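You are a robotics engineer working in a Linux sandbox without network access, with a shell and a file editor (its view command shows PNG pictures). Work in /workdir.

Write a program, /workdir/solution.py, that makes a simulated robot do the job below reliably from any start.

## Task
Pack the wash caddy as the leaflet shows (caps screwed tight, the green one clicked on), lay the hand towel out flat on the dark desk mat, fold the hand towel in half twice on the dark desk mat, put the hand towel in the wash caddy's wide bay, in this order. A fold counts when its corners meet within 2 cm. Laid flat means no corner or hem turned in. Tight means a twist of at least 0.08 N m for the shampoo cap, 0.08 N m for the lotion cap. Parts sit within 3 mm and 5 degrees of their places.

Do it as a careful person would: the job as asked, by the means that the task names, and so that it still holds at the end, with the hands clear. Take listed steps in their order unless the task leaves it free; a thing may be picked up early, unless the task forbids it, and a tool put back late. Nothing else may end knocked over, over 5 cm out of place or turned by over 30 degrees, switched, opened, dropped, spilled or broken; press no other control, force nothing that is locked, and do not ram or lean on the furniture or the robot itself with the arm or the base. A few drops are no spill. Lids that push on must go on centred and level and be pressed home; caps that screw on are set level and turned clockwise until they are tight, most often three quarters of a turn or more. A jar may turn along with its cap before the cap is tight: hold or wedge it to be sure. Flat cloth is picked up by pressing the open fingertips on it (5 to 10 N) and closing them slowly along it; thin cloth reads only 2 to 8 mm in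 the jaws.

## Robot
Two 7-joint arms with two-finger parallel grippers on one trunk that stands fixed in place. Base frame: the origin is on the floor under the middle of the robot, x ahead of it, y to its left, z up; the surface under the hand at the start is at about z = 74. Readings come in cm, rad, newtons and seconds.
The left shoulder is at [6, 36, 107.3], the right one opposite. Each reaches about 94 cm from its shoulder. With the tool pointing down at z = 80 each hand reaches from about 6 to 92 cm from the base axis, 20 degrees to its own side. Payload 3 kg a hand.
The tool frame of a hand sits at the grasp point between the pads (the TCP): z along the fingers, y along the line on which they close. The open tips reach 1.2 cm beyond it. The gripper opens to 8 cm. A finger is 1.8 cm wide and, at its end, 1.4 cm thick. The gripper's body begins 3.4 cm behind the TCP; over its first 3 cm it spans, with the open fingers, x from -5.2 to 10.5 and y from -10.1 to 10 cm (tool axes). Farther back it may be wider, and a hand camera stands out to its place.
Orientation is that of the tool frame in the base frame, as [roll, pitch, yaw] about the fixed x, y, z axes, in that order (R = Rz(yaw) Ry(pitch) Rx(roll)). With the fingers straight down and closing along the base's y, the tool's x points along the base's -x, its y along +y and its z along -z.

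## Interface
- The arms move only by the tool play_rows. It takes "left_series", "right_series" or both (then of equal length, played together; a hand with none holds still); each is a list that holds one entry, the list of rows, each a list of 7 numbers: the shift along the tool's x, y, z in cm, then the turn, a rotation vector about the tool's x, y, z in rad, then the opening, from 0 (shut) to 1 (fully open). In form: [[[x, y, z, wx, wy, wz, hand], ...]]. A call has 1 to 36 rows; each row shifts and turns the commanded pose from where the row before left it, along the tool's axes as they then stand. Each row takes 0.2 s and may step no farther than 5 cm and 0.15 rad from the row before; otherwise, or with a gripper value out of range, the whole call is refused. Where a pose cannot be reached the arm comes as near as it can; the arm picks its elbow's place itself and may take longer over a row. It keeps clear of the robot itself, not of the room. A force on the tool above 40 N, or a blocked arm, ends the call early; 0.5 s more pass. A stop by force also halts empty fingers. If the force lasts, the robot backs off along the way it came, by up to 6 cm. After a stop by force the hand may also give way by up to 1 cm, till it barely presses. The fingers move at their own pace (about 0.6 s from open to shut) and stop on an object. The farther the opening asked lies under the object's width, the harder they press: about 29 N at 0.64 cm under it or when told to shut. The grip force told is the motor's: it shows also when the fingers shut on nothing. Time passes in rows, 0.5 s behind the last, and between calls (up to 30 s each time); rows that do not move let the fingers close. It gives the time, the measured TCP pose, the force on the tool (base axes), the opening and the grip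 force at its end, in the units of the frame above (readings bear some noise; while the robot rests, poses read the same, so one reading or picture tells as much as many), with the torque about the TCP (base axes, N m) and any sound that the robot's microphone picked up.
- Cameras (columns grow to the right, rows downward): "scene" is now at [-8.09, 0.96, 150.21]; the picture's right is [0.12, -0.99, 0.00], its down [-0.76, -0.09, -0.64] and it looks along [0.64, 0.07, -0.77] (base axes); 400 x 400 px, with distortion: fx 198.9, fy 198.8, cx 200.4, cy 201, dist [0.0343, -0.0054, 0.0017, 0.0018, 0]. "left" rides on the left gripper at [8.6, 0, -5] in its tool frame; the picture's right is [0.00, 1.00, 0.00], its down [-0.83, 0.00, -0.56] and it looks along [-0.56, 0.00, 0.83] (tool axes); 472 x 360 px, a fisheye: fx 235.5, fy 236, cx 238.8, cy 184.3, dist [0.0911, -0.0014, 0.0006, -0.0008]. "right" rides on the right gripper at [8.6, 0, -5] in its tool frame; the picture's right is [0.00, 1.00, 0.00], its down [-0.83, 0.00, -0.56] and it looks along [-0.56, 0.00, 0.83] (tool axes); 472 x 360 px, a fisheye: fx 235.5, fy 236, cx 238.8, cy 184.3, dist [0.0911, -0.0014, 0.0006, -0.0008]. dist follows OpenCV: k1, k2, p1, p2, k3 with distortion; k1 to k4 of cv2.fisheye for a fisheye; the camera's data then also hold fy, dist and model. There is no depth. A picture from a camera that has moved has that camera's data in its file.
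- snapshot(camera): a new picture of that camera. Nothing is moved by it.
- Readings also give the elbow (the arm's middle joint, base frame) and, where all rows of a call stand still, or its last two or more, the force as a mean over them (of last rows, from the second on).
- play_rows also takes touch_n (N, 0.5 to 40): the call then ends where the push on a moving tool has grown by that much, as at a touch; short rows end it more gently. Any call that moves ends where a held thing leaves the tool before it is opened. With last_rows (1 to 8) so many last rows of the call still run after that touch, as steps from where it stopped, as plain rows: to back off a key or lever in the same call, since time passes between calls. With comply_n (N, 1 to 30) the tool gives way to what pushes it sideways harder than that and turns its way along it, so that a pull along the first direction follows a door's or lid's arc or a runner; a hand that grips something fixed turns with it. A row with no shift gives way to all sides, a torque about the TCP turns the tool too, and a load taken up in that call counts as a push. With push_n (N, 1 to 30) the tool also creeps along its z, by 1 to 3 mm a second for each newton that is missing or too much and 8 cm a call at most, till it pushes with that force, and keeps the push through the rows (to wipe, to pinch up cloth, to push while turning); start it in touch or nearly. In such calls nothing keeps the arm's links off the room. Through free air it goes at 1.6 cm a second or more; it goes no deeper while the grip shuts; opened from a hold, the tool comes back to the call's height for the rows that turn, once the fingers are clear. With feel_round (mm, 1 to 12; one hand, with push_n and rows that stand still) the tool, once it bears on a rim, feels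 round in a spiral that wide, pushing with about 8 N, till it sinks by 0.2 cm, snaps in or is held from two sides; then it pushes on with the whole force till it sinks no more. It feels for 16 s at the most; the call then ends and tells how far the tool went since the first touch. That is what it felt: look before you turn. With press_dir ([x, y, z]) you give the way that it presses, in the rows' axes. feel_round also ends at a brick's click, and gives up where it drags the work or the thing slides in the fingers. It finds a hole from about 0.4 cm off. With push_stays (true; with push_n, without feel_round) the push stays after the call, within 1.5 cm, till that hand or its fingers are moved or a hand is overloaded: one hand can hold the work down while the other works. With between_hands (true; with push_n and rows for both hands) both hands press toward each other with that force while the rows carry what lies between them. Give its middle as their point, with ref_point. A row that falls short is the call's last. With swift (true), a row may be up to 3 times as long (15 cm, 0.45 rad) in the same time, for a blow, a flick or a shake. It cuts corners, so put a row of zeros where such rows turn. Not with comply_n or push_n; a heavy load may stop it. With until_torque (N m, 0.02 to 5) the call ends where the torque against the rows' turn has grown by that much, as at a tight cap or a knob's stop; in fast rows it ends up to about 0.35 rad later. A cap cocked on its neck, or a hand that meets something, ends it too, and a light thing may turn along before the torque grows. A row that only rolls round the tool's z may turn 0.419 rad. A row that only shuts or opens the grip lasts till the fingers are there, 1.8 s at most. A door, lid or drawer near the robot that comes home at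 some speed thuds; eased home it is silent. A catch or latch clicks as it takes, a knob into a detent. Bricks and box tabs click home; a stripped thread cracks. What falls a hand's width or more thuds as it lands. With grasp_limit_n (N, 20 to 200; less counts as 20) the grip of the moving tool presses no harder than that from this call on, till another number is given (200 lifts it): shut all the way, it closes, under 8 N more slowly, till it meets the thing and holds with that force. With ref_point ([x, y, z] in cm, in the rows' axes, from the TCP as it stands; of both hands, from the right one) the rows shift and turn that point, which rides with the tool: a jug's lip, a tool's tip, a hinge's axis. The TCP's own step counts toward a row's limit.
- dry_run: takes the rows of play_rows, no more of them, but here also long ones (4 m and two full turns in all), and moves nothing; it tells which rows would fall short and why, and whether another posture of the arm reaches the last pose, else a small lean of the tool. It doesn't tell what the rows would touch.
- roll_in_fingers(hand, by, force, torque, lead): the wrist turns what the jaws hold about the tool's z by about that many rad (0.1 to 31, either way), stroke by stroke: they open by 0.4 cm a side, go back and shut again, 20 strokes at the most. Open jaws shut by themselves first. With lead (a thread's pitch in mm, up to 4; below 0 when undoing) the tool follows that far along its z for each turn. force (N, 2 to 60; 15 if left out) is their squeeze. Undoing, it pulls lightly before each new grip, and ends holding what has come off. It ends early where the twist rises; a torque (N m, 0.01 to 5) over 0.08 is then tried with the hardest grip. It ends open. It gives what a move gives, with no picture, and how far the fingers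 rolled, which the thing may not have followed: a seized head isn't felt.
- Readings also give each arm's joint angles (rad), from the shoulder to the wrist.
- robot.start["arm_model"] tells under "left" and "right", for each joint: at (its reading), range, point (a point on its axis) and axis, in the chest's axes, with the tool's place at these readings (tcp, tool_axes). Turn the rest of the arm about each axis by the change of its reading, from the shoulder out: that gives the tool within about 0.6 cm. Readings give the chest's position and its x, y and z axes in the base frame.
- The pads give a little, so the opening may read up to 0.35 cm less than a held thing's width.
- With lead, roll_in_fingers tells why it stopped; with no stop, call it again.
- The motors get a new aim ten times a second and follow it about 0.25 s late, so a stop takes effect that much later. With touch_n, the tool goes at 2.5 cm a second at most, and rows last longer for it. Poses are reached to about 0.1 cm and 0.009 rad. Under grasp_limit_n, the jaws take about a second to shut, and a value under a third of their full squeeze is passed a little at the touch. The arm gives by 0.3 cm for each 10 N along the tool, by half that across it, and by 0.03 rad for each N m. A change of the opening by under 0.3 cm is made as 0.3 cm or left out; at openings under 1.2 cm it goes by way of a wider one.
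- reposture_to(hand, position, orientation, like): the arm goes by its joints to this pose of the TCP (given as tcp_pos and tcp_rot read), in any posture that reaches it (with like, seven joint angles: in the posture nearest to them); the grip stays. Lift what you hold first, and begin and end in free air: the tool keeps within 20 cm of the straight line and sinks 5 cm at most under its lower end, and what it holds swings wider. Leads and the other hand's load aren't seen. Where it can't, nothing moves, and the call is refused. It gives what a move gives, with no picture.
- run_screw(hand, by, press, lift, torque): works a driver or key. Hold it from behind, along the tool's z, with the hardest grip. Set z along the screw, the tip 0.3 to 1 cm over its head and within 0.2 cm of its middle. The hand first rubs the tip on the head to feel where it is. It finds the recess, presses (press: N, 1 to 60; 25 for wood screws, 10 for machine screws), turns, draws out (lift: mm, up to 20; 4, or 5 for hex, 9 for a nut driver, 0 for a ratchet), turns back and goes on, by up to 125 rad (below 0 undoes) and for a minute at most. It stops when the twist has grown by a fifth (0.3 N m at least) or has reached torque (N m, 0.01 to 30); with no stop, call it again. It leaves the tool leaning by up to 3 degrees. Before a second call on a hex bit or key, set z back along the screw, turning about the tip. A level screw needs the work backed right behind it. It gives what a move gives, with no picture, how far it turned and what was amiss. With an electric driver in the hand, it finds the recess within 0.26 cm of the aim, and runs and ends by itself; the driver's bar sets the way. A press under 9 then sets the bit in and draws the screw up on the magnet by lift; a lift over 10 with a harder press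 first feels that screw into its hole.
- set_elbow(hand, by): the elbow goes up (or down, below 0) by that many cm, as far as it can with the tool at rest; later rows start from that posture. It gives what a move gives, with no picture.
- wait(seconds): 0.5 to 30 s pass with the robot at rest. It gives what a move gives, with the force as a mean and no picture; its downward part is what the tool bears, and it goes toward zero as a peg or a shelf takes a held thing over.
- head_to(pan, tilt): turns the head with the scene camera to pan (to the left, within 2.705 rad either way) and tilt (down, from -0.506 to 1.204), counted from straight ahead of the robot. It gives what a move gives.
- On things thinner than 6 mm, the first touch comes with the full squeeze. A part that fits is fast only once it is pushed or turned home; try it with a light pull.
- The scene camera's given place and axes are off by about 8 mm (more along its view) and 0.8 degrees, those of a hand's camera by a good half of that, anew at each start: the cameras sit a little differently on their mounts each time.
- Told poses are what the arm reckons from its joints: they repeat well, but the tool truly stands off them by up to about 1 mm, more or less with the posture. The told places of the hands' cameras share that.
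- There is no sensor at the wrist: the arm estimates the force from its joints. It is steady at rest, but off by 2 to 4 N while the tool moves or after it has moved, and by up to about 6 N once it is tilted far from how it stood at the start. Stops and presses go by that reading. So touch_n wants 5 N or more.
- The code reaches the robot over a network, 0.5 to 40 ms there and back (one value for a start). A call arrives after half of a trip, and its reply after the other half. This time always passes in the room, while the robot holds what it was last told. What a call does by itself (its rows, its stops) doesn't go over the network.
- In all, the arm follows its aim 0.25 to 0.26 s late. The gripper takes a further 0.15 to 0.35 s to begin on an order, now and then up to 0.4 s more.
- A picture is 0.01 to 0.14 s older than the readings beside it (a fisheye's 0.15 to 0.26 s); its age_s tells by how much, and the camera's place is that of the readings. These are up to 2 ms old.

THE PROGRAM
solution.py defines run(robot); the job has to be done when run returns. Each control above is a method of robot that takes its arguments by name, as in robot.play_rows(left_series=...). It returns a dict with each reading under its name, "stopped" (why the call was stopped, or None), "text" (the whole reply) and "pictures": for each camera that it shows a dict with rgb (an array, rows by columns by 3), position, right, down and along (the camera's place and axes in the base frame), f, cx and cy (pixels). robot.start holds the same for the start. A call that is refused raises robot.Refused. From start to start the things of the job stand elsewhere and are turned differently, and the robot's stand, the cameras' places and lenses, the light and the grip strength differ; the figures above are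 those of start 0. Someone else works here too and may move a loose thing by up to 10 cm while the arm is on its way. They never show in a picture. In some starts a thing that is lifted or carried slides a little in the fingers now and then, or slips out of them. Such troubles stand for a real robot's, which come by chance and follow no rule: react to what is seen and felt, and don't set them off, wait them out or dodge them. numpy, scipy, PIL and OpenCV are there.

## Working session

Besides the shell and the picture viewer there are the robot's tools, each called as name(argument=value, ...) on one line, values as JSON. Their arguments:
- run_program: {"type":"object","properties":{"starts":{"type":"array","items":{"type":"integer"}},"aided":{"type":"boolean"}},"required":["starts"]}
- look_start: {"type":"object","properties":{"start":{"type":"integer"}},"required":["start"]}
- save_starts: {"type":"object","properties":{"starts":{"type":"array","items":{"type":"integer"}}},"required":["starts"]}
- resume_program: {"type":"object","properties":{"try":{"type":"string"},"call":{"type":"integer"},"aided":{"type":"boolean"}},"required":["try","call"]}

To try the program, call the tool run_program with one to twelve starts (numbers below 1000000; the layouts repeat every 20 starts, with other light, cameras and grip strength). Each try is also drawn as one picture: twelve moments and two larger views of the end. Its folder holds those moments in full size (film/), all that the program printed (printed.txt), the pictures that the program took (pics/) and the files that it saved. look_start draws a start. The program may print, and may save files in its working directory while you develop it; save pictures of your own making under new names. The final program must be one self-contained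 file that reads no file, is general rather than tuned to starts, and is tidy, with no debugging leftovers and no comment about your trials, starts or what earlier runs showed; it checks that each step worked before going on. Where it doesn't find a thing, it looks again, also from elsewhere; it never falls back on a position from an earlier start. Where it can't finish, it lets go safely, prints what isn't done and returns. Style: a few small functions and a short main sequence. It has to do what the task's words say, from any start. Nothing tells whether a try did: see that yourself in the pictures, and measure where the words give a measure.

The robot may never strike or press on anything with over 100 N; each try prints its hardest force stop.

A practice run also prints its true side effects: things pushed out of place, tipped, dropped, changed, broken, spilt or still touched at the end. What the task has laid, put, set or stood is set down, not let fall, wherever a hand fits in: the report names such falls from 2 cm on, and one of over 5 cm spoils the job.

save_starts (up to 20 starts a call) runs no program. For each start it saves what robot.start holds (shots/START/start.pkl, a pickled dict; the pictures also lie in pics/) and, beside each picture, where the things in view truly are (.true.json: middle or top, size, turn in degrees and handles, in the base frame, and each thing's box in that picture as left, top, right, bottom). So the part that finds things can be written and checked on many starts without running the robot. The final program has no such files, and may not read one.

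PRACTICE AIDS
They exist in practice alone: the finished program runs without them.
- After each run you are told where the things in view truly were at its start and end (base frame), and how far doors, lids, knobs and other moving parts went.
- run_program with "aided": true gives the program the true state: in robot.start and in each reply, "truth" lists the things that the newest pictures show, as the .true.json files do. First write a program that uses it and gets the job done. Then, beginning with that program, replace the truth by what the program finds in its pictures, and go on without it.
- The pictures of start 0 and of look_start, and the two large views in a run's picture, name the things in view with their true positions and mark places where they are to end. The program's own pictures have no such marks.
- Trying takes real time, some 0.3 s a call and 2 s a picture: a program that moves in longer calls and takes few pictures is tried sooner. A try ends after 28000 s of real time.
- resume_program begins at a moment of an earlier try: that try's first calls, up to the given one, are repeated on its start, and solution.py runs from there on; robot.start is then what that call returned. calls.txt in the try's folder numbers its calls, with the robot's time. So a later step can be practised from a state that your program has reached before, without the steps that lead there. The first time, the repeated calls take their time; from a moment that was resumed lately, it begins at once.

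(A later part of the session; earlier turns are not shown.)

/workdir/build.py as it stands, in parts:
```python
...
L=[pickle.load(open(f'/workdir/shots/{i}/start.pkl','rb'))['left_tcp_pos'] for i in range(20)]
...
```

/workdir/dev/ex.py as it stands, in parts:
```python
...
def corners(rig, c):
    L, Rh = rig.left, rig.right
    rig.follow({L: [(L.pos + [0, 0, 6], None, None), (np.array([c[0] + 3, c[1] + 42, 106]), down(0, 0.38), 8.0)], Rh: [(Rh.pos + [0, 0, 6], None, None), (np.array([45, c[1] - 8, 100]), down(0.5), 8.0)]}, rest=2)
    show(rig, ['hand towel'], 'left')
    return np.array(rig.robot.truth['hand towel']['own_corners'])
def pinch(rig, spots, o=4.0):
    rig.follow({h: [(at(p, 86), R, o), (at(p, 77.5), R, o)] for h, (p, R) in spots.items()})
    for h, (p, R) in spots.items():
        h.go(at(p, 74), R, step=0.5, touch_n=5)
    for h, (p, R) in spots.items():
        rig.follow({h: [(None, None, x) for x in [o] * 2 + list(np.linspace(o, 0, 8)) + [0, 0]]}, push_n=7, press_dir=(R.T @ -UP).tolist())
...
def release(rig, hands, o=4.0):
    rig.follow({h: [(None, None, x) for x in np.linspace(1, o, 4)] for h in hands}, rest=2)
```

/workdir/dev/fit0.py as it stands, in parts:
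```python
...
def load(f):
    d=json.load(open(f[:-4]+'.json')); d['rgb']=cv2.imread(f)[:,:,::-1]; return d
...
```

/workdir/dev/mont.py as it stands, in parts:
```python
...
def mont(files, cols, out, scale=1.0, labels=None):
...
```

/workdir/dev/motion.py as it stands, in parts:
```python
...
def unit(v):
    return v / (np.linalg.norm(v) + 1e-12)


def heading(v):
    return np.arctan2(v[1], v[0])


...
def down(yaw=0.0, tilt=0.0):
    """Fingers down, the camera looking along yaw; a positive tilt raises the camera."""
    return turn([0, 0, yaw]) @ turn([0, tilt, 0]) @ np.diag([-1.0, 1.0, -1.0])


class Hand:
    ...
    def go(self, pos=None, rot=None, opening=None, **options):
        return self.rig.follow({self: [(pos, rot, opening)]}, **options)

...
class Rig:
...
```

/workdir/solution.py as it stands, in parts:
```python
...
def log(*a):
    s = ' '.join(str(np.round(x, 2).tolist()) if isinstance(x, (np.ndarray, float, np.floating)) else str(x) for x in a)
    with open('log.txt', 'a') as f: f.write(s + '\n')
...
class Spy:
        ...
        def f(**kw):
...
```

```bash
cd /workdir; ls; ls dev runs; ls runs/005_start4 runs/005_start4/pics
```

```text
__pycache__
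build.py
dev
lg.sh
mont.py
pics
runs
shots
solution.py
start0
v
dev:
base.py
dbg.py
e1.py
e2.py
e3.py
e4.py
ex.py
fit0.py
mont.py
motion.py

runs:
002_start0
003_start0
003_start8
004_start0
004_start1
004_start10
004_start11
004_start12
004_start17
004_start18
004_start3
004_start4
004_start6
004_start8
004_start9
005_start4
runs/005_start4:
calls.txt
film
film.png
log.txt
pics
printed.txt
solution.py

runs/005_start4/pics:
053_left.json
053_left.png
055_left.json
055_left.png
060_right.json
060_right.png
064_right.json
064_right.png
068_right.json
068_right.png
073_right.json
073_right.png
076_right.json
076_right.png
081_right.json
081_right.png
085_right.json
085_right.png
089_right.json
089_right.png
093_right.json
093_right.png
098_right.json
098_right.png
101_right.json
101_right.png
105_right.json
105_right.png
110_right.json
110_right.png
113_right.json
113_right.png
118_right.json
118_right.png
122_right.json
122_right.png
125_right.json
125_right.png
130_right.json
130_right.png
134_right.json
134_right.png
137_right.json
137_right.png
142_right.json
142_right.png
146_right.json
146_right.png
149_right.json
149_right.png
154_right.json
154_right.png
```

```bash
cd /workdir; cat dev/motion.py; cat dev/dbg.py; cat dev/ex.py; cat dev/e4.py; cat mont.py; cat lg.sh; cat build.py
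```

```text
import cv2
import numpy as np
from scipy.ndimage import map_coordinates
from scipy.optimize import least_squares
from scipy.spatial.transform import Rotation

UP = np.array([0.0, 0.0, 1.0])
TIP = 1.2


class Trouble(Exception):
    """A step that cannot be finished."""


def turn(vector):
    return Rotation.from_rotvec(vector).as_matrix()


def turn_between(a, b):
    return Rotation.from_matrix(a.T @ b).as_rotvec()


def unit(v):
    return v / (np.linalg.norm(v) + 1e-12)


def heading(v):
    return np.arctan2(v[1], v[0])


def wrap(angle, period=2 * np.pi):
    return (angle + period / 2) % period - period / 2


def at(xy, z):
    return np.array([xy[0], xy[1], z], float)


def down(yaw=0.0, tilt=0.0):
    """Fingers down, the camera looking along yaw; a positive tilt raises the camera."""
    return turn([0, 0, yaw]) @ turn([0, tilt, 0]) @ np.diag([-1.0, 1.0, -1.0])


class Hand:
    def __init__(self, rig, name):
        self.rig, self.name = rig, name
        self.opening = min(self.gap, 8.0)
        self.shoulder = np.array(rig.state["chest position"]) + [6, 36 if name == "left" else -36, 0]

    def read(self, what):
        return self.rig.state[f"{self.name}_{what}"]

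    pos = property(lambda self: np.array(self.read("tcp_pos")))
    rot = property(lambda self: Rotation.from_euler("xyz", self.read("tcp_rot")).as_matrix())
    gap = property(lambda self: self.read("finger_gap"))

    def go(self, pos=None, rot=None, opening=None, **options):
        return self.rig.follow({self: [(pos, rot, opening)]}, **options)

    def go_exactly(self, pos, rot, within=0.06):
        for _ in range(5):
            self.go(pos, rot)
            if np.abs(self.pos - pos).max() < within and np.abs(turn_between(self.rot, rot)).max() < 0.006:
                break


class Rig:
    def __init__(self, robot):
        self.robot, self.state = robot, robot.start
        self.left, self.right = Hand(self, "left"), Hand(self, "right")

    def call(self, tool, **arguments):
        self.state = getattr(self.robot, tool)(**arguments)
        return self.state

    def follow(self, ways, step=4.0, spin=0.14, rest=0, **options):
        """Takes each hand through its (position, rotation, opening) marks in step; None keeps a value."""
        poses = {hand: [(hand.pos, hand.rot, hand.opening)] for hand in ways}
        for marks in zip(*ways.values()):
            legs = []
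            for hand, mark in zip(ways, marks):
                old = poses[hand][-1]
                new = [o if m is None else m for o, m in zip(old, mark)]
                legs.append((hand, old, new[0] - old[0], turn_between(old[1], new[1]), new[2]))
            count = int(np.ceil(max(max(np.linalg.norm(s) / step, np.linalg.norm(w) / spin, 1) for _, _, s, w, _ in legs)))
            for hand, (pos, rot, _), shift, twist, opening in legs:
                poses[hand] += [(pos + shift * k / count, rot @ turn(twist * k / count), opening) for k in range(1, count + 1)]
        rows = {}
        for hand, way in poses.items():
            way += [way[-1]] * rest
            rows[hand] = [[*(a[1].T @ (b[0] - a[0])).tolist(), *turn_between(a[1], b[1]).tolist(), b[2] / 8] for a, b in zip(way, way[1:])]
            hand.opening = way[-1][2]
        for first in range(0, len(next(iter(rows.values()))), 36):
            series = {f"{hand.name}_series": [r[first:first + 36]] for hand, r in rows.items()}
            if self.call("play_rows", **series, **options)["stopped"]:
                return False
        return True


import time as _time, json as _json
_LOG = []
def log(*a):
    s = ' '.join(str(np.round(x, 2).tolist()) if isinstance(x, (np.ndarray, float, np.floating)) else str(x) for x in a)
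    with open('log.txt', 'a') as f: f.write(s + '\n')
_LAY = LAYOUTS
def layout(robot):
    return int(np.argmin([np.abs(np.array(l) - robot.start['left_tcp_pos']).sum() for l in _LAY]))
class Spy:
    def __init__(s, r): s._r = r; s.start = r.start; s.Refused = r.Refused; s.n = 0; s.t0 = _time.time(); s.truth = {t['name']: t for t in r.start.get('truth', [])}
    def __getattr__(s, name):
        def f(**kw):
            r = getattr(s._r, name)(**kw); s.n += 1
            if name == 'snapshot':
                s.truth.update({t['name']: t for t in r.get('truth', [])}); log(f'  #{s.n} snap', kw['camera']); return r
            hs = [h for h in ('left', 'right') if h + '_series' in kw or kw.get('hand') == h]
            o = {k: (np.round(v, 2).tolist() if not isinstance(v, str) else v) for k, v in kw.items() if not k.endswith('series') and k != 'hand'}
            if 't' not in r: log(f'  #{s.n}', name, r['text']); return r
            known = tuple(['t:', 'left_', 'right_', 'chest', 'head', 'left joints', 'right joints'])
            extra = [l for l in r['text'].split('\n') if not l.startswith(known)]
            log(f'  #{s.n} t={r["t"]} r={_time.time()-s.t0:.0f}', '' if name == 'play_rows' else name, o or '', *[f'{h[0]}:p{r[h+"_tcp_pos"]} F{r[h+"_ft_force"]} g{r[h+"_finger_gap"]} q{np.round(r[h+"_joint angles"],1).tolist()}' for h in hs], *[e[:300] for e in extra])
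            return r
        return f
def show(rig, names, cam='scene'):
    rig.robot.snapshot(camera=cam)
    for n in names:
        t = rig.robot.truth[n]; log('TRUE', n, {k: v for k, v in t.items() if k in ('centre', 'yaw', 'tilt', 'own_corners', 'lies_open', 'top_z')})
def corners(rig, c):
    L, Rh = rig.left, rig.right
    rig.follow({L: [(L.pos + [0, 0, 6], None, None), (np.array([c[0] + 3, c[1] + 42, 106]), down(0, 0.38), 8.0)], Rh: [(Rh.pos + [0, 0, 6], None, None), (np.array([45, c[1] - 8, 100]), down(0.5), 8.0)]}, rest=2)
    show(rig, ['hand towel'], 'left')
    return np.array(rig.robot.truth['hand towel']['own_corners'])
def pinch(rig, spots, o=4.0):
    rig.follow({h: [(at(p, 86), R, o), (at(p, 77.5), R, o)] for h, (p, R) in spots.items()})
    for h, (p, R) in spots.items():
        h.go(at(p, 74), R, step=0.5, touch_n=5)
    for h, (p, R) in spots.items():
        rig.follow({h: [(None, None, x) for x in [o] * 2 + list(np.linspace(o, 0, 8)) + [0, 0]]}, push_n=7, press_dir=(R.T @ -UP).tolist())
def fit_yaw(h, p, a):
    az = heading(p[:2] - h.shoulder[:2]); return az + wrap(a - az, np.pi)
def release(rig, hands, o=4.0):
    rig.follow({h: [(None, None, x) for x in np.linspace(1, o, 4)] for h in hands}, rest=2)
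def run(robot):
    rig = Rig(Spy(robot)); L, Rh = rig.left, rig.right; c = np.array([48.5, -17, 76.3])
    K = corners(rig, c)
    for o, a, slide, n in [(2.4, 1.2, 0, 8), (2.4, 1.2, 1, 8), (4, 2, 1, 8), (4, 2, 0, 8), (3, 0.7, 1, 8), (4, 3, 1, 8), (3, 1.5, 1, 3), (3, 1.5, -1, 8)]:
        e = unit((K[3] - K[0])[:2]); nn = np.array([-e[1], e[0]])
        p = K[0, :2] + 1.2 * e + (a - o / 2) * nn; R = down(heading(e)); h = Rh
        log('VAR', o, a, slide, n)
        rig.follow({h: [(at(p, 86), R, o), (at(p, 76.8), R, o)]}); h.go(at(p, 74), R, step=0.5, touch_n=5)
        h.go(rest=1, push_n=7); rig.robot.snapshot(camera='right')
        p0 = h.pos
        rig.follow({h: [(p0 + at(nn, 0) * slide * (o - x) / 2, None, x) for x in list(np.linspace(o, 0, n + 1)[1:]) + [0, 0]]}, push_n=7)
        p1 = h.pos; h.go(p1 + [0, 0, 2.5], rest=2); show(rig, ['hand towel'], 'right')
        h.go(p1 + [0, 0, 0.6]); h.go(opening=4, rest=3); h.go(p1 + [0, 0, 6], rest=2); show(rig, ['hand towel'], 'right')
        K = np.array(rig.robot.truth['hand towel']['own_corners'])
import sys, cv2, numpy as np
def mont(files, cols, out, scale=1.0, labels=None):
    ims=[cv2.imread(f) if isinstance(f,str) else f for f in files]
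    ims=[cv2.resize(i,None,fx=scale,fy=scale,interpolation=cv2.INTER_CUBIC if scale>1 else cv2.INTER_AREA) for i in ims]
    h=max(i.shape[0] for i in ims); w=max(i.shape[1] for i in ims)
    rows=(len(ims)+cols-1)//cols
    M=np.zeros((rows*h,cols*w,3),np.uint8)
    for k,i in enumerate(ims):
        r,c=divmod(k,cols); M[r*h:r*h+i.shape[0],c*w:c*w+i.shape[1]]=i
        if labels: cv2.putText(M,str(labels[k]),(c*w+4,r*h+16),0,0.5,(0,255,255),1)
    cv2.imwrite(out,M)
if __name__=='__main__':
    out=sys.argv[1]; cols=int(sys.argv[2]); sc=float(sys.argv[3]); fs=sys.argv[4:]
    mont(fs,cols,out,sc,[f.split('/')[-1][:-4] for f in fs])
#!/bin/bash
# compact log view
sed -E "s/ q\[[^]]*\]//g; s/'centre': //; s/'//g; s/ r=[0-9]+//; s/stops so far: [0-9]+, the hardest at [0-9]+ N//; s/stopped in row ([0-9]+) \((left|right) hand\): the force on the tool changed.*/TOUCH@\1/; s/stopped in row ([0-9]+) \((left|right) hand\): the force on the tool passed.*/OVERLOAD@\1/; s/own_corners: //; s/  +/ /g; s/, /,/g" "$@"
import sys, pickle
L=[pickle.load(open(f'/workdir/shots/{i}/start.pkl','rb'))['left_tcp_pos'] for i in range(20)]
open('/workdir/solution.py','w').write('\n\n'.join(open(f'/workdir/dev/{n}.py').read().replace('LAYOUTS',str(L)).strip('\n')+'\n' for n in sys.argv[1:]))
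```

```bash
cd /workdir; ./lg.sh runs/005_start4/log.txt | cut -c1-260 | tail -130; python3 - <<'E'
import glob,cv2
from mont import mont
fs=sorted(glob.glob('runs/005_start4/pics/*right.png'))
ims=[cv2.rotate(cv2.imread(f),cv2.ROTATE_180)[20:240,100:372] for f in fs]
mont(ims,6,'v/a.png',1.0,[f[-13:-10] for f in fs])
E
```

```text
 #1 t=114.6 l:p[51.54,25.01,106.01] F[1.1,0.0,2.7] g8.0 r:p[44.97,-24.96,99.96] F[-0.8,-0.3,1.1] g7.98
 #2 snap left
TRUE hand towel {[49.1,26.1,74.3],top_z: 76.8,[[63.2,5.5,74.3],[35.8,5.7,74.3],[35.5,45.2,76.8],[61.0,47.1,74.5]],lies_open: 0.96}
VAR 2.4 1.2 0 8
 #3 t=117.7 r:p[63.24,6.77,76.86] F[0.6,0.6,2.9] g2.42
 #4 t=119.2 {touch_n: 5} r:p[63.18,6.68,75.6] F[0.9,-1.1,2.5] g2.42 TOUCH@5
 #5 t=120.2 {push_n: 7} r:p[63.19,6.69,75.53] F[0.6,-2.2,5.0] g2.44
 #6 snap right
 #7 t=128.3 {push_n: 7} r:p[63.21,6.73,75.54] F[1.1,0.8,6.9] g0.16
 #8 t=129.9 r:p[63.12,6.66,77.68] F[0.7,0.8,0.9] g0.0
 #9 snap right
TRUE hand towel {[49.3,26.0,74.3],top_z: 76.8,[[64.2,5.8,74.3],[36.7,5.0,74.3],[35.5,45.2,76.8],[61.1,47.1,74.5]],lies_open: 0.97}
 #10 t=130.7 r:p[63.23,6.74,76.24] F[-0.3,0.2,0.5] g0.0
 #11 t=132.4 r:p[63.24,6.75,76.11] F[0.4,0.3,1.1] g4.0
 #12 t=133.7 r:p[63.15,6.74,81.57] F[0.6,0.0,0.7] g4.0
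 #13 snap right
TRUE hand towel {[49.3,26.0,74.3],top_z: 76.8,[[64.2,5.8,74.3],[36.7,5.0,74.3],[35.5,45.2,76.8],[61.1,47.1,74.5]],lies_open: 0.97}
VAR 2.4 1.2 1 8
 #14 t=135.3 r:p[64.2,7.02,76.81] F[0.3,1.2,-0.1] g2.39
 #15 t=136.7 {touch_n: 5} r:p[64.18,7.0,75.61] F[0.6,0.5,3.4] g2.39 TOUCH@5
 #16 t=137.7 {push_n: 7} r:p[64.16,7.0,75.57] F[0.4,0.8,4.9] g2.39
 #17 snap right
 #18 t=140.7 {push_n: 7} r:p[62.99,6.93,75.56] F[0.8,0.9,6.8] g0.0
 #19 t=141.8 r:p[62.87,6.9,77.72] F[0.0,-0.2,0.6] g0.0
 #20 snap right
TRUE hand towel {[49.4,25.9,74.3],top_z: 76.8,[[64.5,6.0,74.3],[37.1,4.8,74.3],[35.4,45.2,76.8],[61.1,47.1,74.5]],lies_open: 0.98}
 #21 t=142.6 r:p[63.03,6.91,76.25] F[1.1,-0.2,0.8] g0.0
 #22 t=144.3 r:p[63.05,6.92,76.13] F[1.3,0.3,0.1] g4.0
 #23 t=145.6 r:p[62.95,6.93,81.59] F[1.1,0.4,-0.7] g4.0
 #24 snap right
TRUE hand towel {[49.4,25.9,74.3],top_z: 76.8,[[64.5,6.0,74.3],[37.1,4.8,74.3],[35.4,45.2,76.8],[61.1,47.1,74.5]],lies_open: 0.98}
VAR 4 2 1 8
 #25 t=147.3 r:p[64.39,7.21,76.81] F[0.6,1.2,0.4] g4.0
 #26 t=148.8 {touch_n: 5} r:p[64.42,7.24,75.63] F[2.0,1.3,1.2] g4.0 TOUCH@5
 #27 t=149.7 {push_n: 7} r:p[64.44,7.26,75.55] F[0.7,1.3,5.5] g4.0
 #28 snap right
 #29 t=152.3 {push_n: 7} r:p[62.51,7.07,75.56] F[3.3,1.3,6.1] g0.51
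 #30 t=153.2 r:p[62.44,7.06,77.72] F[0.6,1.2,-1.7] g0.0 stopped in row 3 (right hand): the held thing left the tool; the commanded pose is now the measured one
 #31 snap right
TRUE hand towel {[49.4,25.9,74.3],top_z: 76.8,[[64.4,6.1,74.3],[37.1,4.8,74.3],[35.4,45.1,76.8],[61.1,47.1,74.5]],lies_open: 0.98}
 #32 t=154.0 r:p[62.49,7.11,76.21] F[1.5,2.3,0.8] g0.0
 #33 t=155.7 r:p[62.5,7.09,76.13] F[0.9,2.3,-0.9] g4.0
 #34 t=157.0 r:p[62.49,7.06,81.55] F[0.8,0.6,0.2] g4.0
 #35 snap right
TRUE hand towel {[49.4,25.9,74.3],top_z: 76.8,[[64.4,6.1,74.3],[37.1,4.8,74.3],[35.4,45.1,76.8],[61.1,47.1,74.5]],lies_open: 0.98}
VAR 4 2 0 8
 #36 t=158.7 r:p[64.34,7.32,76.85] F[0.9,2.1,1.1] g4.0
 #37 t=160.2 {touch_n: 5} r:p[64.36,7.3,75.63] F[0.6,-0.1,2.5] g4.0 TOUCH@5
 #38 t=161.1 {push_n: 7} r:p[64.37,7.33,75.57] F[1.6,-1.2,5.3] g3.98
 #39 snap right
 #40 t=164.1 {push_n: 7} r:p[64.4,7.36,75.6] F[0.8,-0.9,6.7] g0.16
 #41 t=165.2 r:p[64.32,7.29,77.65] F[-0.1,0.1,0.3] g0.16
 #42 snap right
TRUE hand towel {[49.9,25.7,74.4],top_z: 77.2,[[64.8,6.5,75.8],[38.8,4.1,74.3],[34.0,45.2,74.6],[61.3,47.0,74.5]],lies_open: 0.97}
 #43 t=165.9 r:p[64.37,7.37,76.28] F[0.4,2.1,1.4] g0.16
 #44 t=167.8 r:p[64.38,7.36,76.27] F[0.7,2.0,1.2] g3.96
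 #45 t=169.2 r:p[64.44,7.38,81.57] F[0.5,2.2,0.9] g3.96
 #46 snap right
TRUE hand towel {[49.9,25.7,74.3],top_z: 75.0,[[65.6,6.2,74.3],[38.8,4.1,74.3],[34.0,45.2,74.6],[61.3,47.0,74.5]],lies_open: 0.98}
VAR 3 0.7 1 8
 #47 t=170.9 r:p[66.23,7.57,77.46] F[1.4,-0.2,1.5] g2.97 OVERLOAD@5
 #48 t=172.3 {touch_n: 5} r:p[66.22,7.54,76.48] F[0.2,0.8,0.9] g2.97 TOUCH@4
 #49 t=173.2 {push_n: 7} r:p[66.26,7.55,76.04] F[0.0,0.8,4.4] g2.97 
 #50 snap right
 #51 t=175.8 {push_n: 7} r:p[64.83,7.41,75.57] F[2.6,0.8,5.0] g0.0 
 #52 t=176.9 r:p[64.73,7.36,77.73] F[0.2,1.2,0.1] g0.0 
 #53 snap right
TRUE hand towel {[49.9,25.7,74.3],top_z: 75.0,[[65.8,6.2,74.3],[38.8,4.1,74.3],[34.0,45.2,74.6],[61.3,47.0,74.5]],lies_open: 0.98}
 #54 t=177.7 r:p[64.84,7.43,76.3] F[-1.1,-0.5,0.4] g0.0 
 #55 t=179.4 r:p[64.83,7.41,76.2] F[-0.5,0.6,0.6] g4.0 
 #56 t=180.7 r:p[64.82,7.4,81.53] F[0.9,0.6,0.5] g4.0 
 #57 snap right
TRUE hand towel {[49.9,25.7,74.3],top_z: 75.0,[[65.8,6.2,74.3],[38.8,4.1,74.3],[34.0,45.2,74.6],[61.3,47.0,74.5]],lies_open: 0.98}
VAR 4 3 1 8
 #58 t=182.4 r:p[64.68,7.35,76.75] F[-0.1,0.5,1.3] g4.0 
 #59 t=183.9 {touch_n: 5} r:p[64.71,7.33,75.6] F[-0.5,0.1,4.1] g4.0 TOUCH@5
 #60 t=184.8 {push_n: 7} r:p[64.71,7.3,75.55] F[-0.2,0.4,5.4] g4.0 
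 #61 snap right
 #62 t=187.4 {push_n: 7} r:p[62.87,7.08,75.56] F[1.2,-0.8,6.2] g0.48 
 #63 t=188.5 r:p[62.69,7.05,77.67] F[1.2,0.9,-0.8] g0.25 
 #64 snap right
TRUE hand towel {[49.9,25.6,74.4],top_z: 77.5,[[62.8,5.7,76.4],[38.8,4.1,74.3],[34.0,45.2,74.6],[61.3,46.9,74.5]],lies_open: 0.96}
 #65 t=189.3 r:p[62.92,7.16,76.24] F[0.0,0.3,1.2] g0.25 
 #66 t=191.0 r:p[62.91,7.05,76.13] F[1.1,0.1,1.2] g3.96 
 #67 t=192.3 r:p[62.87,7.1,81.63] F[-1.2,0.1,0.1] g3.96 
 #68 snap right
TRUE hand towel {[49.9,25.7,74.3],top_z: 75.0,[[65.4,6.1,74.4],[38.8,4.1,74.3],[34.0,45.2,74.6],[61.3,46.9,74.5]],lies_open: 0.98}
VAR 3 1.5 1 3
 #69 t=194.0 r:p[65.31,7.25,76.72] F[0.6,0.7,2.1] g2.94 
 #70 t=195.5 {touch_n: 5} r:p[65.25,7.34,75.61] F[0.4,-0.2,2.3] g2.94 TOUCH@5
 #71 t=196.4 {push_n: 7} r:p[65.26,7.32,75.54] F[-0.6,-1.0,5.7] g2.97 
 #72 snap right
 #73 t=197.9 {push_n: 7} r:p[63.91,7.24,75.54] F[0.9,-1.2,7.5] g0.16 
 #74 t=199.0 r:p[63.76,7.15,77.64] F[0.7,1.1,1.1] g0.16 
 #75 snap right
TRUE hand towel {[50.0,25.6,74.4],top_z: 77.3,[[64.5,6.2,75.7],[38.9,4.0,74.3],[34.0,45.1,74.5],[61.3,46.9,74.5]],lies_open: 0.97}
 #76 t=199.8 r:p[63.95,7.29,76.25] F[0.9,1.2,-0.1] g0.16 
 #77 t=201.5 r:p[63.94,7.27,76.14] F[0.8,0.7,-0.6] g3.96 
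 #78 t=202.8 r:p[63.9,7.16,81.54] F[-1.0,0.1,1.2] g3.96 
 #79 snap right
TRUE hand towel {[50.0,25.6,74.3],top_z: 75.2,[[66.1,6.4,74.7],[38.9,4.0,74.3],[34.0,45.1,74.5],[61.3,46.9,74.5]],lies_open: 0.98}
VAR 3 1.5 -1 8
 #80 t=204.5 r:p[65.94,7.69,76.76] F[1.4,0.5,0.5] g2.97 
 #81 t=205.9 {touch_n: 5} r:p[65.98,7.64,75.6] F[1.4,1.8,1.4] g2.97 TOUCH@5
 #82 t=206.9 {push_n: 7} r:p[66.0,7.66,75.53] F[-0.9,-0.1,5.9] g2.97 
 #83 snap right
 #84 t=209.4 {push_n: 7} r:p[67.47,7.88,75.59] F[-2.4,0.2,5.7] g0.0 
 #85 t=210.5 r:p[67.47,7.79,77.75] F[0.6,0.0,-0.2] g0.0 
 #86 snap right
TRUE hand towel {[51.0,25.4,74.3],top_z: 74.8,[[68.5,7.1,74.4],[41.4,3.1,74.3],[33.7,44.0,74.5],[61.3,47.0,74.5]],lies_open: 0.99}
 #87 t=211.3 r:p[67.55,7.86,76.32] F[-0.1,0.7,1.0] g0.0 
 #88 t=213.2 r:p[67.49,7.92,76.23] F[1.6,-0.3,1.6] g4.0 
 #89 t=214.5 r:p[67.43,7.89,81.57] F[0.3,1.1,-0.2] g4.0 
 #90 snap right
TRUE hand towel {[51.0,25.4,74.3],top_z: 74.8,[[68.5,7.1,74.4],[41.4,3.1,74.3],[33.7,44.0,74.5],[61.3,47.0,74.5]],lies_open: 0.99}
```

View /workdir/v/a.png

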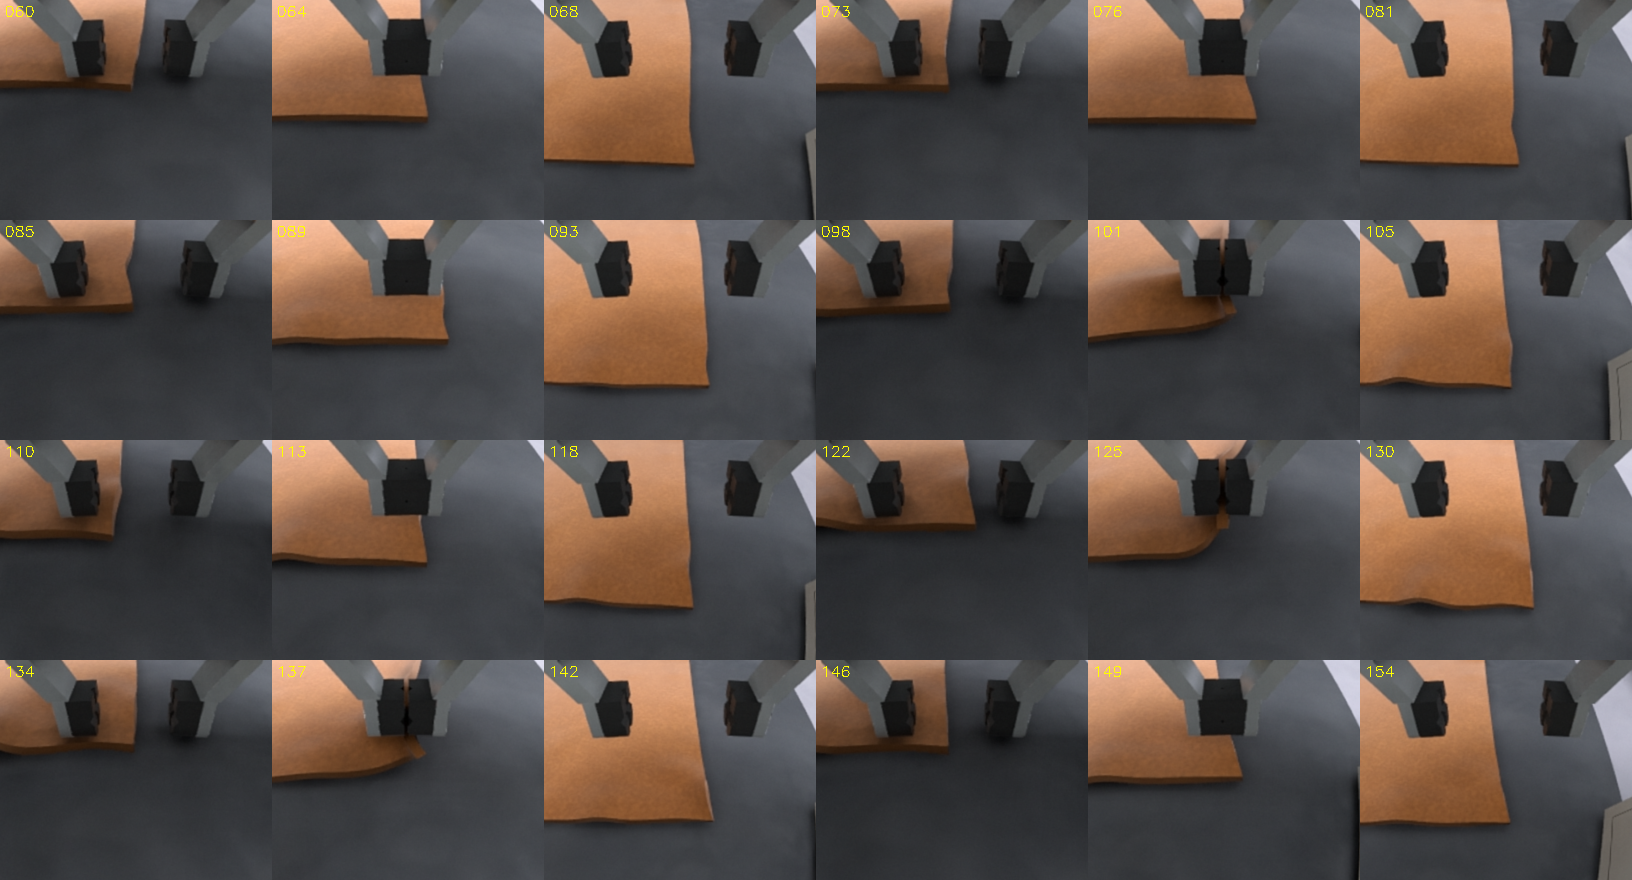

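```bash
cd /workdir; sed -n '1,3p;36,44p;82,90p' runs/005_start4/calls.txt | cut -c1-160; python3 - <<'E'
import json,numpy as np
for i in range(20):
    T={t['name']:t for t in json.load(open(f'/workdir/shots/{i}/pics/000_scene.true.json'))} if isinstance(json.load(open(f'/workdir/shots/{i}/pics/000_scene.true.json')),list) else None
    if T is None: print(json.load(open(f'/workdir/shots/{i}/pics/000_scene.true.json')).keys()); break
    if i==0: print(T.keys())
    c=[v for k,v in T.items() if 'caddy' in k and 'leaflet' not in k][0]; l=[v for k,v in T.items() if 'leaflet' in k][0]
    print(i,c['centre'],c.get('yaw'),np.round(np.array(l['centre'])-c['centre'],1),l.get('size'),l.get('yaw'))
E
```

```text
1 2.4 s play_rows
2 2.4 s snapshot
3 4.9 s play_rows
36 102.4 s snapshot
37 109.3 s play_rows
38 112.5 s play_rows
39 112.5 s snapshot
40 114.6 s play_rows
41 114.6 s snapshot
42 117.7 s play_rows
43 119.2 s play_rows
44 120.2 s play_rows
82 165.9 s play_rows
83 167.8 s play_rows
84 169.2 s play_rows
85 169.2 s snapshot
86 170.9 s play_rows
87 172.3 s play_rows
88 173.2 s play_rows
89 173.3 s snapshot
90 175.8 s play_rows
dict_keys(['time_s', 'things'])
```

```bash
cd /workdir; python3 - <<'E'
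import json,numpy as np
for i in range(20):
    T={t['name']:t for t in json.load(open(f'/workdir/shots/{i}/pics/000_scene.true.json'))['things']}
    if i==0: print(T.keys()); print([v for k,v in T.items() if 'leaflet' in k]); print(T['hand towel'])
    c=T['wash caddy']; l=[v for k,v in T.items() if 'leaflet' in k][0]
    print(i,c['centre'],c.get('yaw'),np.round(np.array(l['centre'])-c['centre'],1),l.get('size'),l.get('yaw'))
E
```

```text
dict_keys(['shampoo bottle', 'lotion bottle', 'mist bottle', 'shampoo cap', 'lotion cap', 'mist cap', 'hand towel', 'dark desk mat', "wash caddy's wide bay", 'wash caddy', 'wash caddy leaflet', 'bottle tray'])
[{'name': 'wash caddy leaflet', 'centre': [81.2, -4.0, 87.3], 'size': [42.0, 19.3, 26.5], 'yaw': -86.0, 'tilt': 0, 'foot_top_z': [74.0, 100.5], 'box': [188, 117, 272, 180]}]
{'name': 'hand towel', 'centre': [54.9, 31.5, 76.6], 'corners': [[47.3, 41.1, 74.3], [44.3, 28.4, 75.8], [66.1, 24.2, 75.3], [69.5, 27.6, 74.6]], 'top_z': 80.7, 'own_corners': [[47.3, 41.1, 74.3], [59.6, 38.6, 74.3], [69.5, 27.6, 74.6], [53.3, 38.6, 76.8]], 'lies_open': 0.23, 'box': [128, 176, 172, 212]}
0 [53.5, -7.0, 76.3] -90.0 [27.7  3.  11. ] [42.0, 19.3, 26.5] -86.0
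1 [58.5, -22.0, 76.3] -90.0 [28.2  1.7 11. ] [42.0, 19.3, 26.5] -92.0
2 [53.5, -12.0, 76.3] -90.0 [28.8  0.5 11. ] [42.0, 19.3, 26.5] -92.0
3 [53.5, -27.0, 76.3] -90.0 [29.4  0.6 11. ] [42.0, 19.3, 26.5] -93.0
4 [48.5, -17.0, 76.3] -90.0 [29.7  3.3 11. ] [42.0, 19.3, 26.5] -99.0
5 [53.5, -12.0, 76.3] -90.0 [28.   2.1 11. ] [42.0, 19.3, 26.5] -86.0
6 [43.5, -27.0, 76.3] -90.0 [28.   1.6 11. ] [42.0, 19.3, 26.5] -92.0
7 [48.5, -27.0, 76.3] -90.0 [27. -1. 11.] [42.0, 19.3, 26.5] -90.0
8 [53.5, -17.0, 76.3] -90.0 [26.8  1.  11. ] [42.0, 19.3, 26.5] -88.0
9 [43.5, -12.0, 76.3] -90.0 [27. -1. 11.] [42.0, 19.3, 26.5] -90.0
10 [53.5, -17.0, 76.3] -90.0 [29.4  3.4 11. ] [42.0, 19.3, 26.5] -82.0
11 [48.5, -17.0, 76.3] -90.0 [29.2  2.7 11. ] [42.0, 19.3, 26.5] -93.0
12 [48.5, -17.0, 76.3] -90.0 [29.4  2.3 11. ] [42.0, 19.3, 26.5] -93.0
13 [43.5, -17.0, 76.3] -90.0 [28.3  1.9 11. ] [42.0, 19.3, 26.5] -84.0
14 [48.5, -17.0, 76.3] -90.0 [29.4  1.7 11. ] [42.0, 19.3, 26.5] -91.0
15 [48.5, -17.0, 76.3] -90.0 [29.   0.3 11. ] [42.0, 19.3, 26.5] -88.0
16 [48.5, -17.0, 76.3] -90.0 [27.7 -0.6 11. ] [42.0, 19.3, 26.5] -91.0
17 [53.5, -17.0, 76.3] -90.0 [26.8  2.4 11. ] [42.0, 19.3, 26.5] -91.0
18 [53.5, -22.0, 76.3] -90.0 [29.6  2.3 11. ] [42.0, 19.3, 26.5] -98.0
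19 [58.5, -27.0, 76.3] -90.0 [28.5  2.8 11. ] [42.0, 19.3, 26.5] -83.0
```

View /workdir/runs/005_start4/film.png

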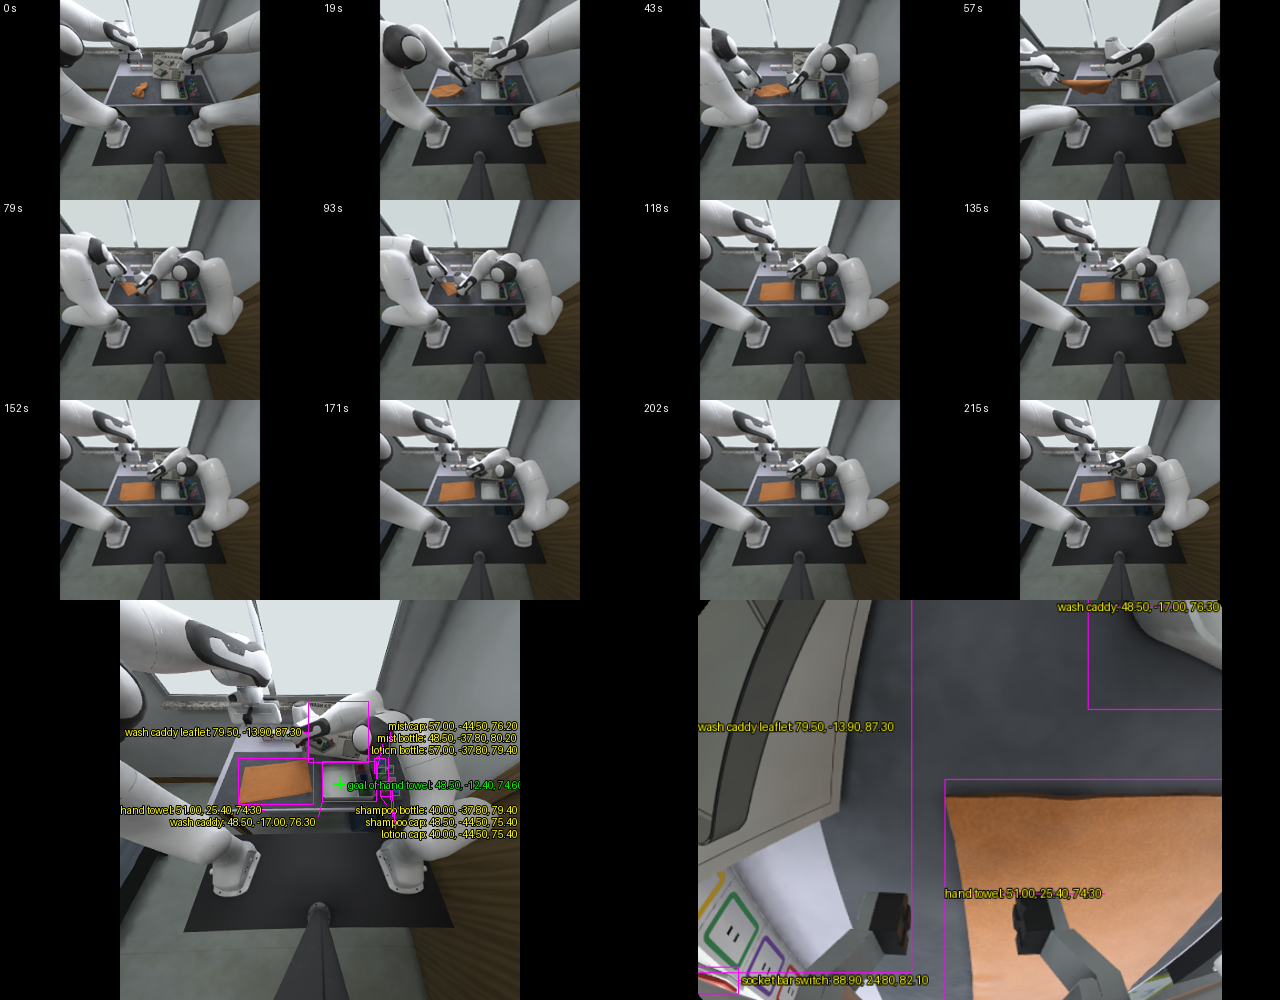

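```bash
cd /workdir; cat > dev/e5.py <<'E'
def run(robot):
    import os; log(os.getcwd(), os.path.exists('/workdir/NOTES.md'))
    rig = Rig(Spy(robot)); L, Rh = rig.left, rig.right; c = np.array([48.5, -17, 76.3])
    K = corners(rig, c)
    e = unit((K[3] - K[2])[:2]); n = np.array([-e[1], e[0]])
    p = (K[3, :2] + K[2, :2]) / 2 - 1.2 * n
    pinch(rig, {L: (p, down(heading(n)))})
    L.go(L.pos + [0, 0, 0.8]); L.go(L.pos + [2.0, 4.5, 0], down(np.pi / 2), step=1, spin=0.03); release(rig, [L])
    K = corners(rig, c)
E
python3 build.py motion dbg ex e5
```

```text
(no output)
```

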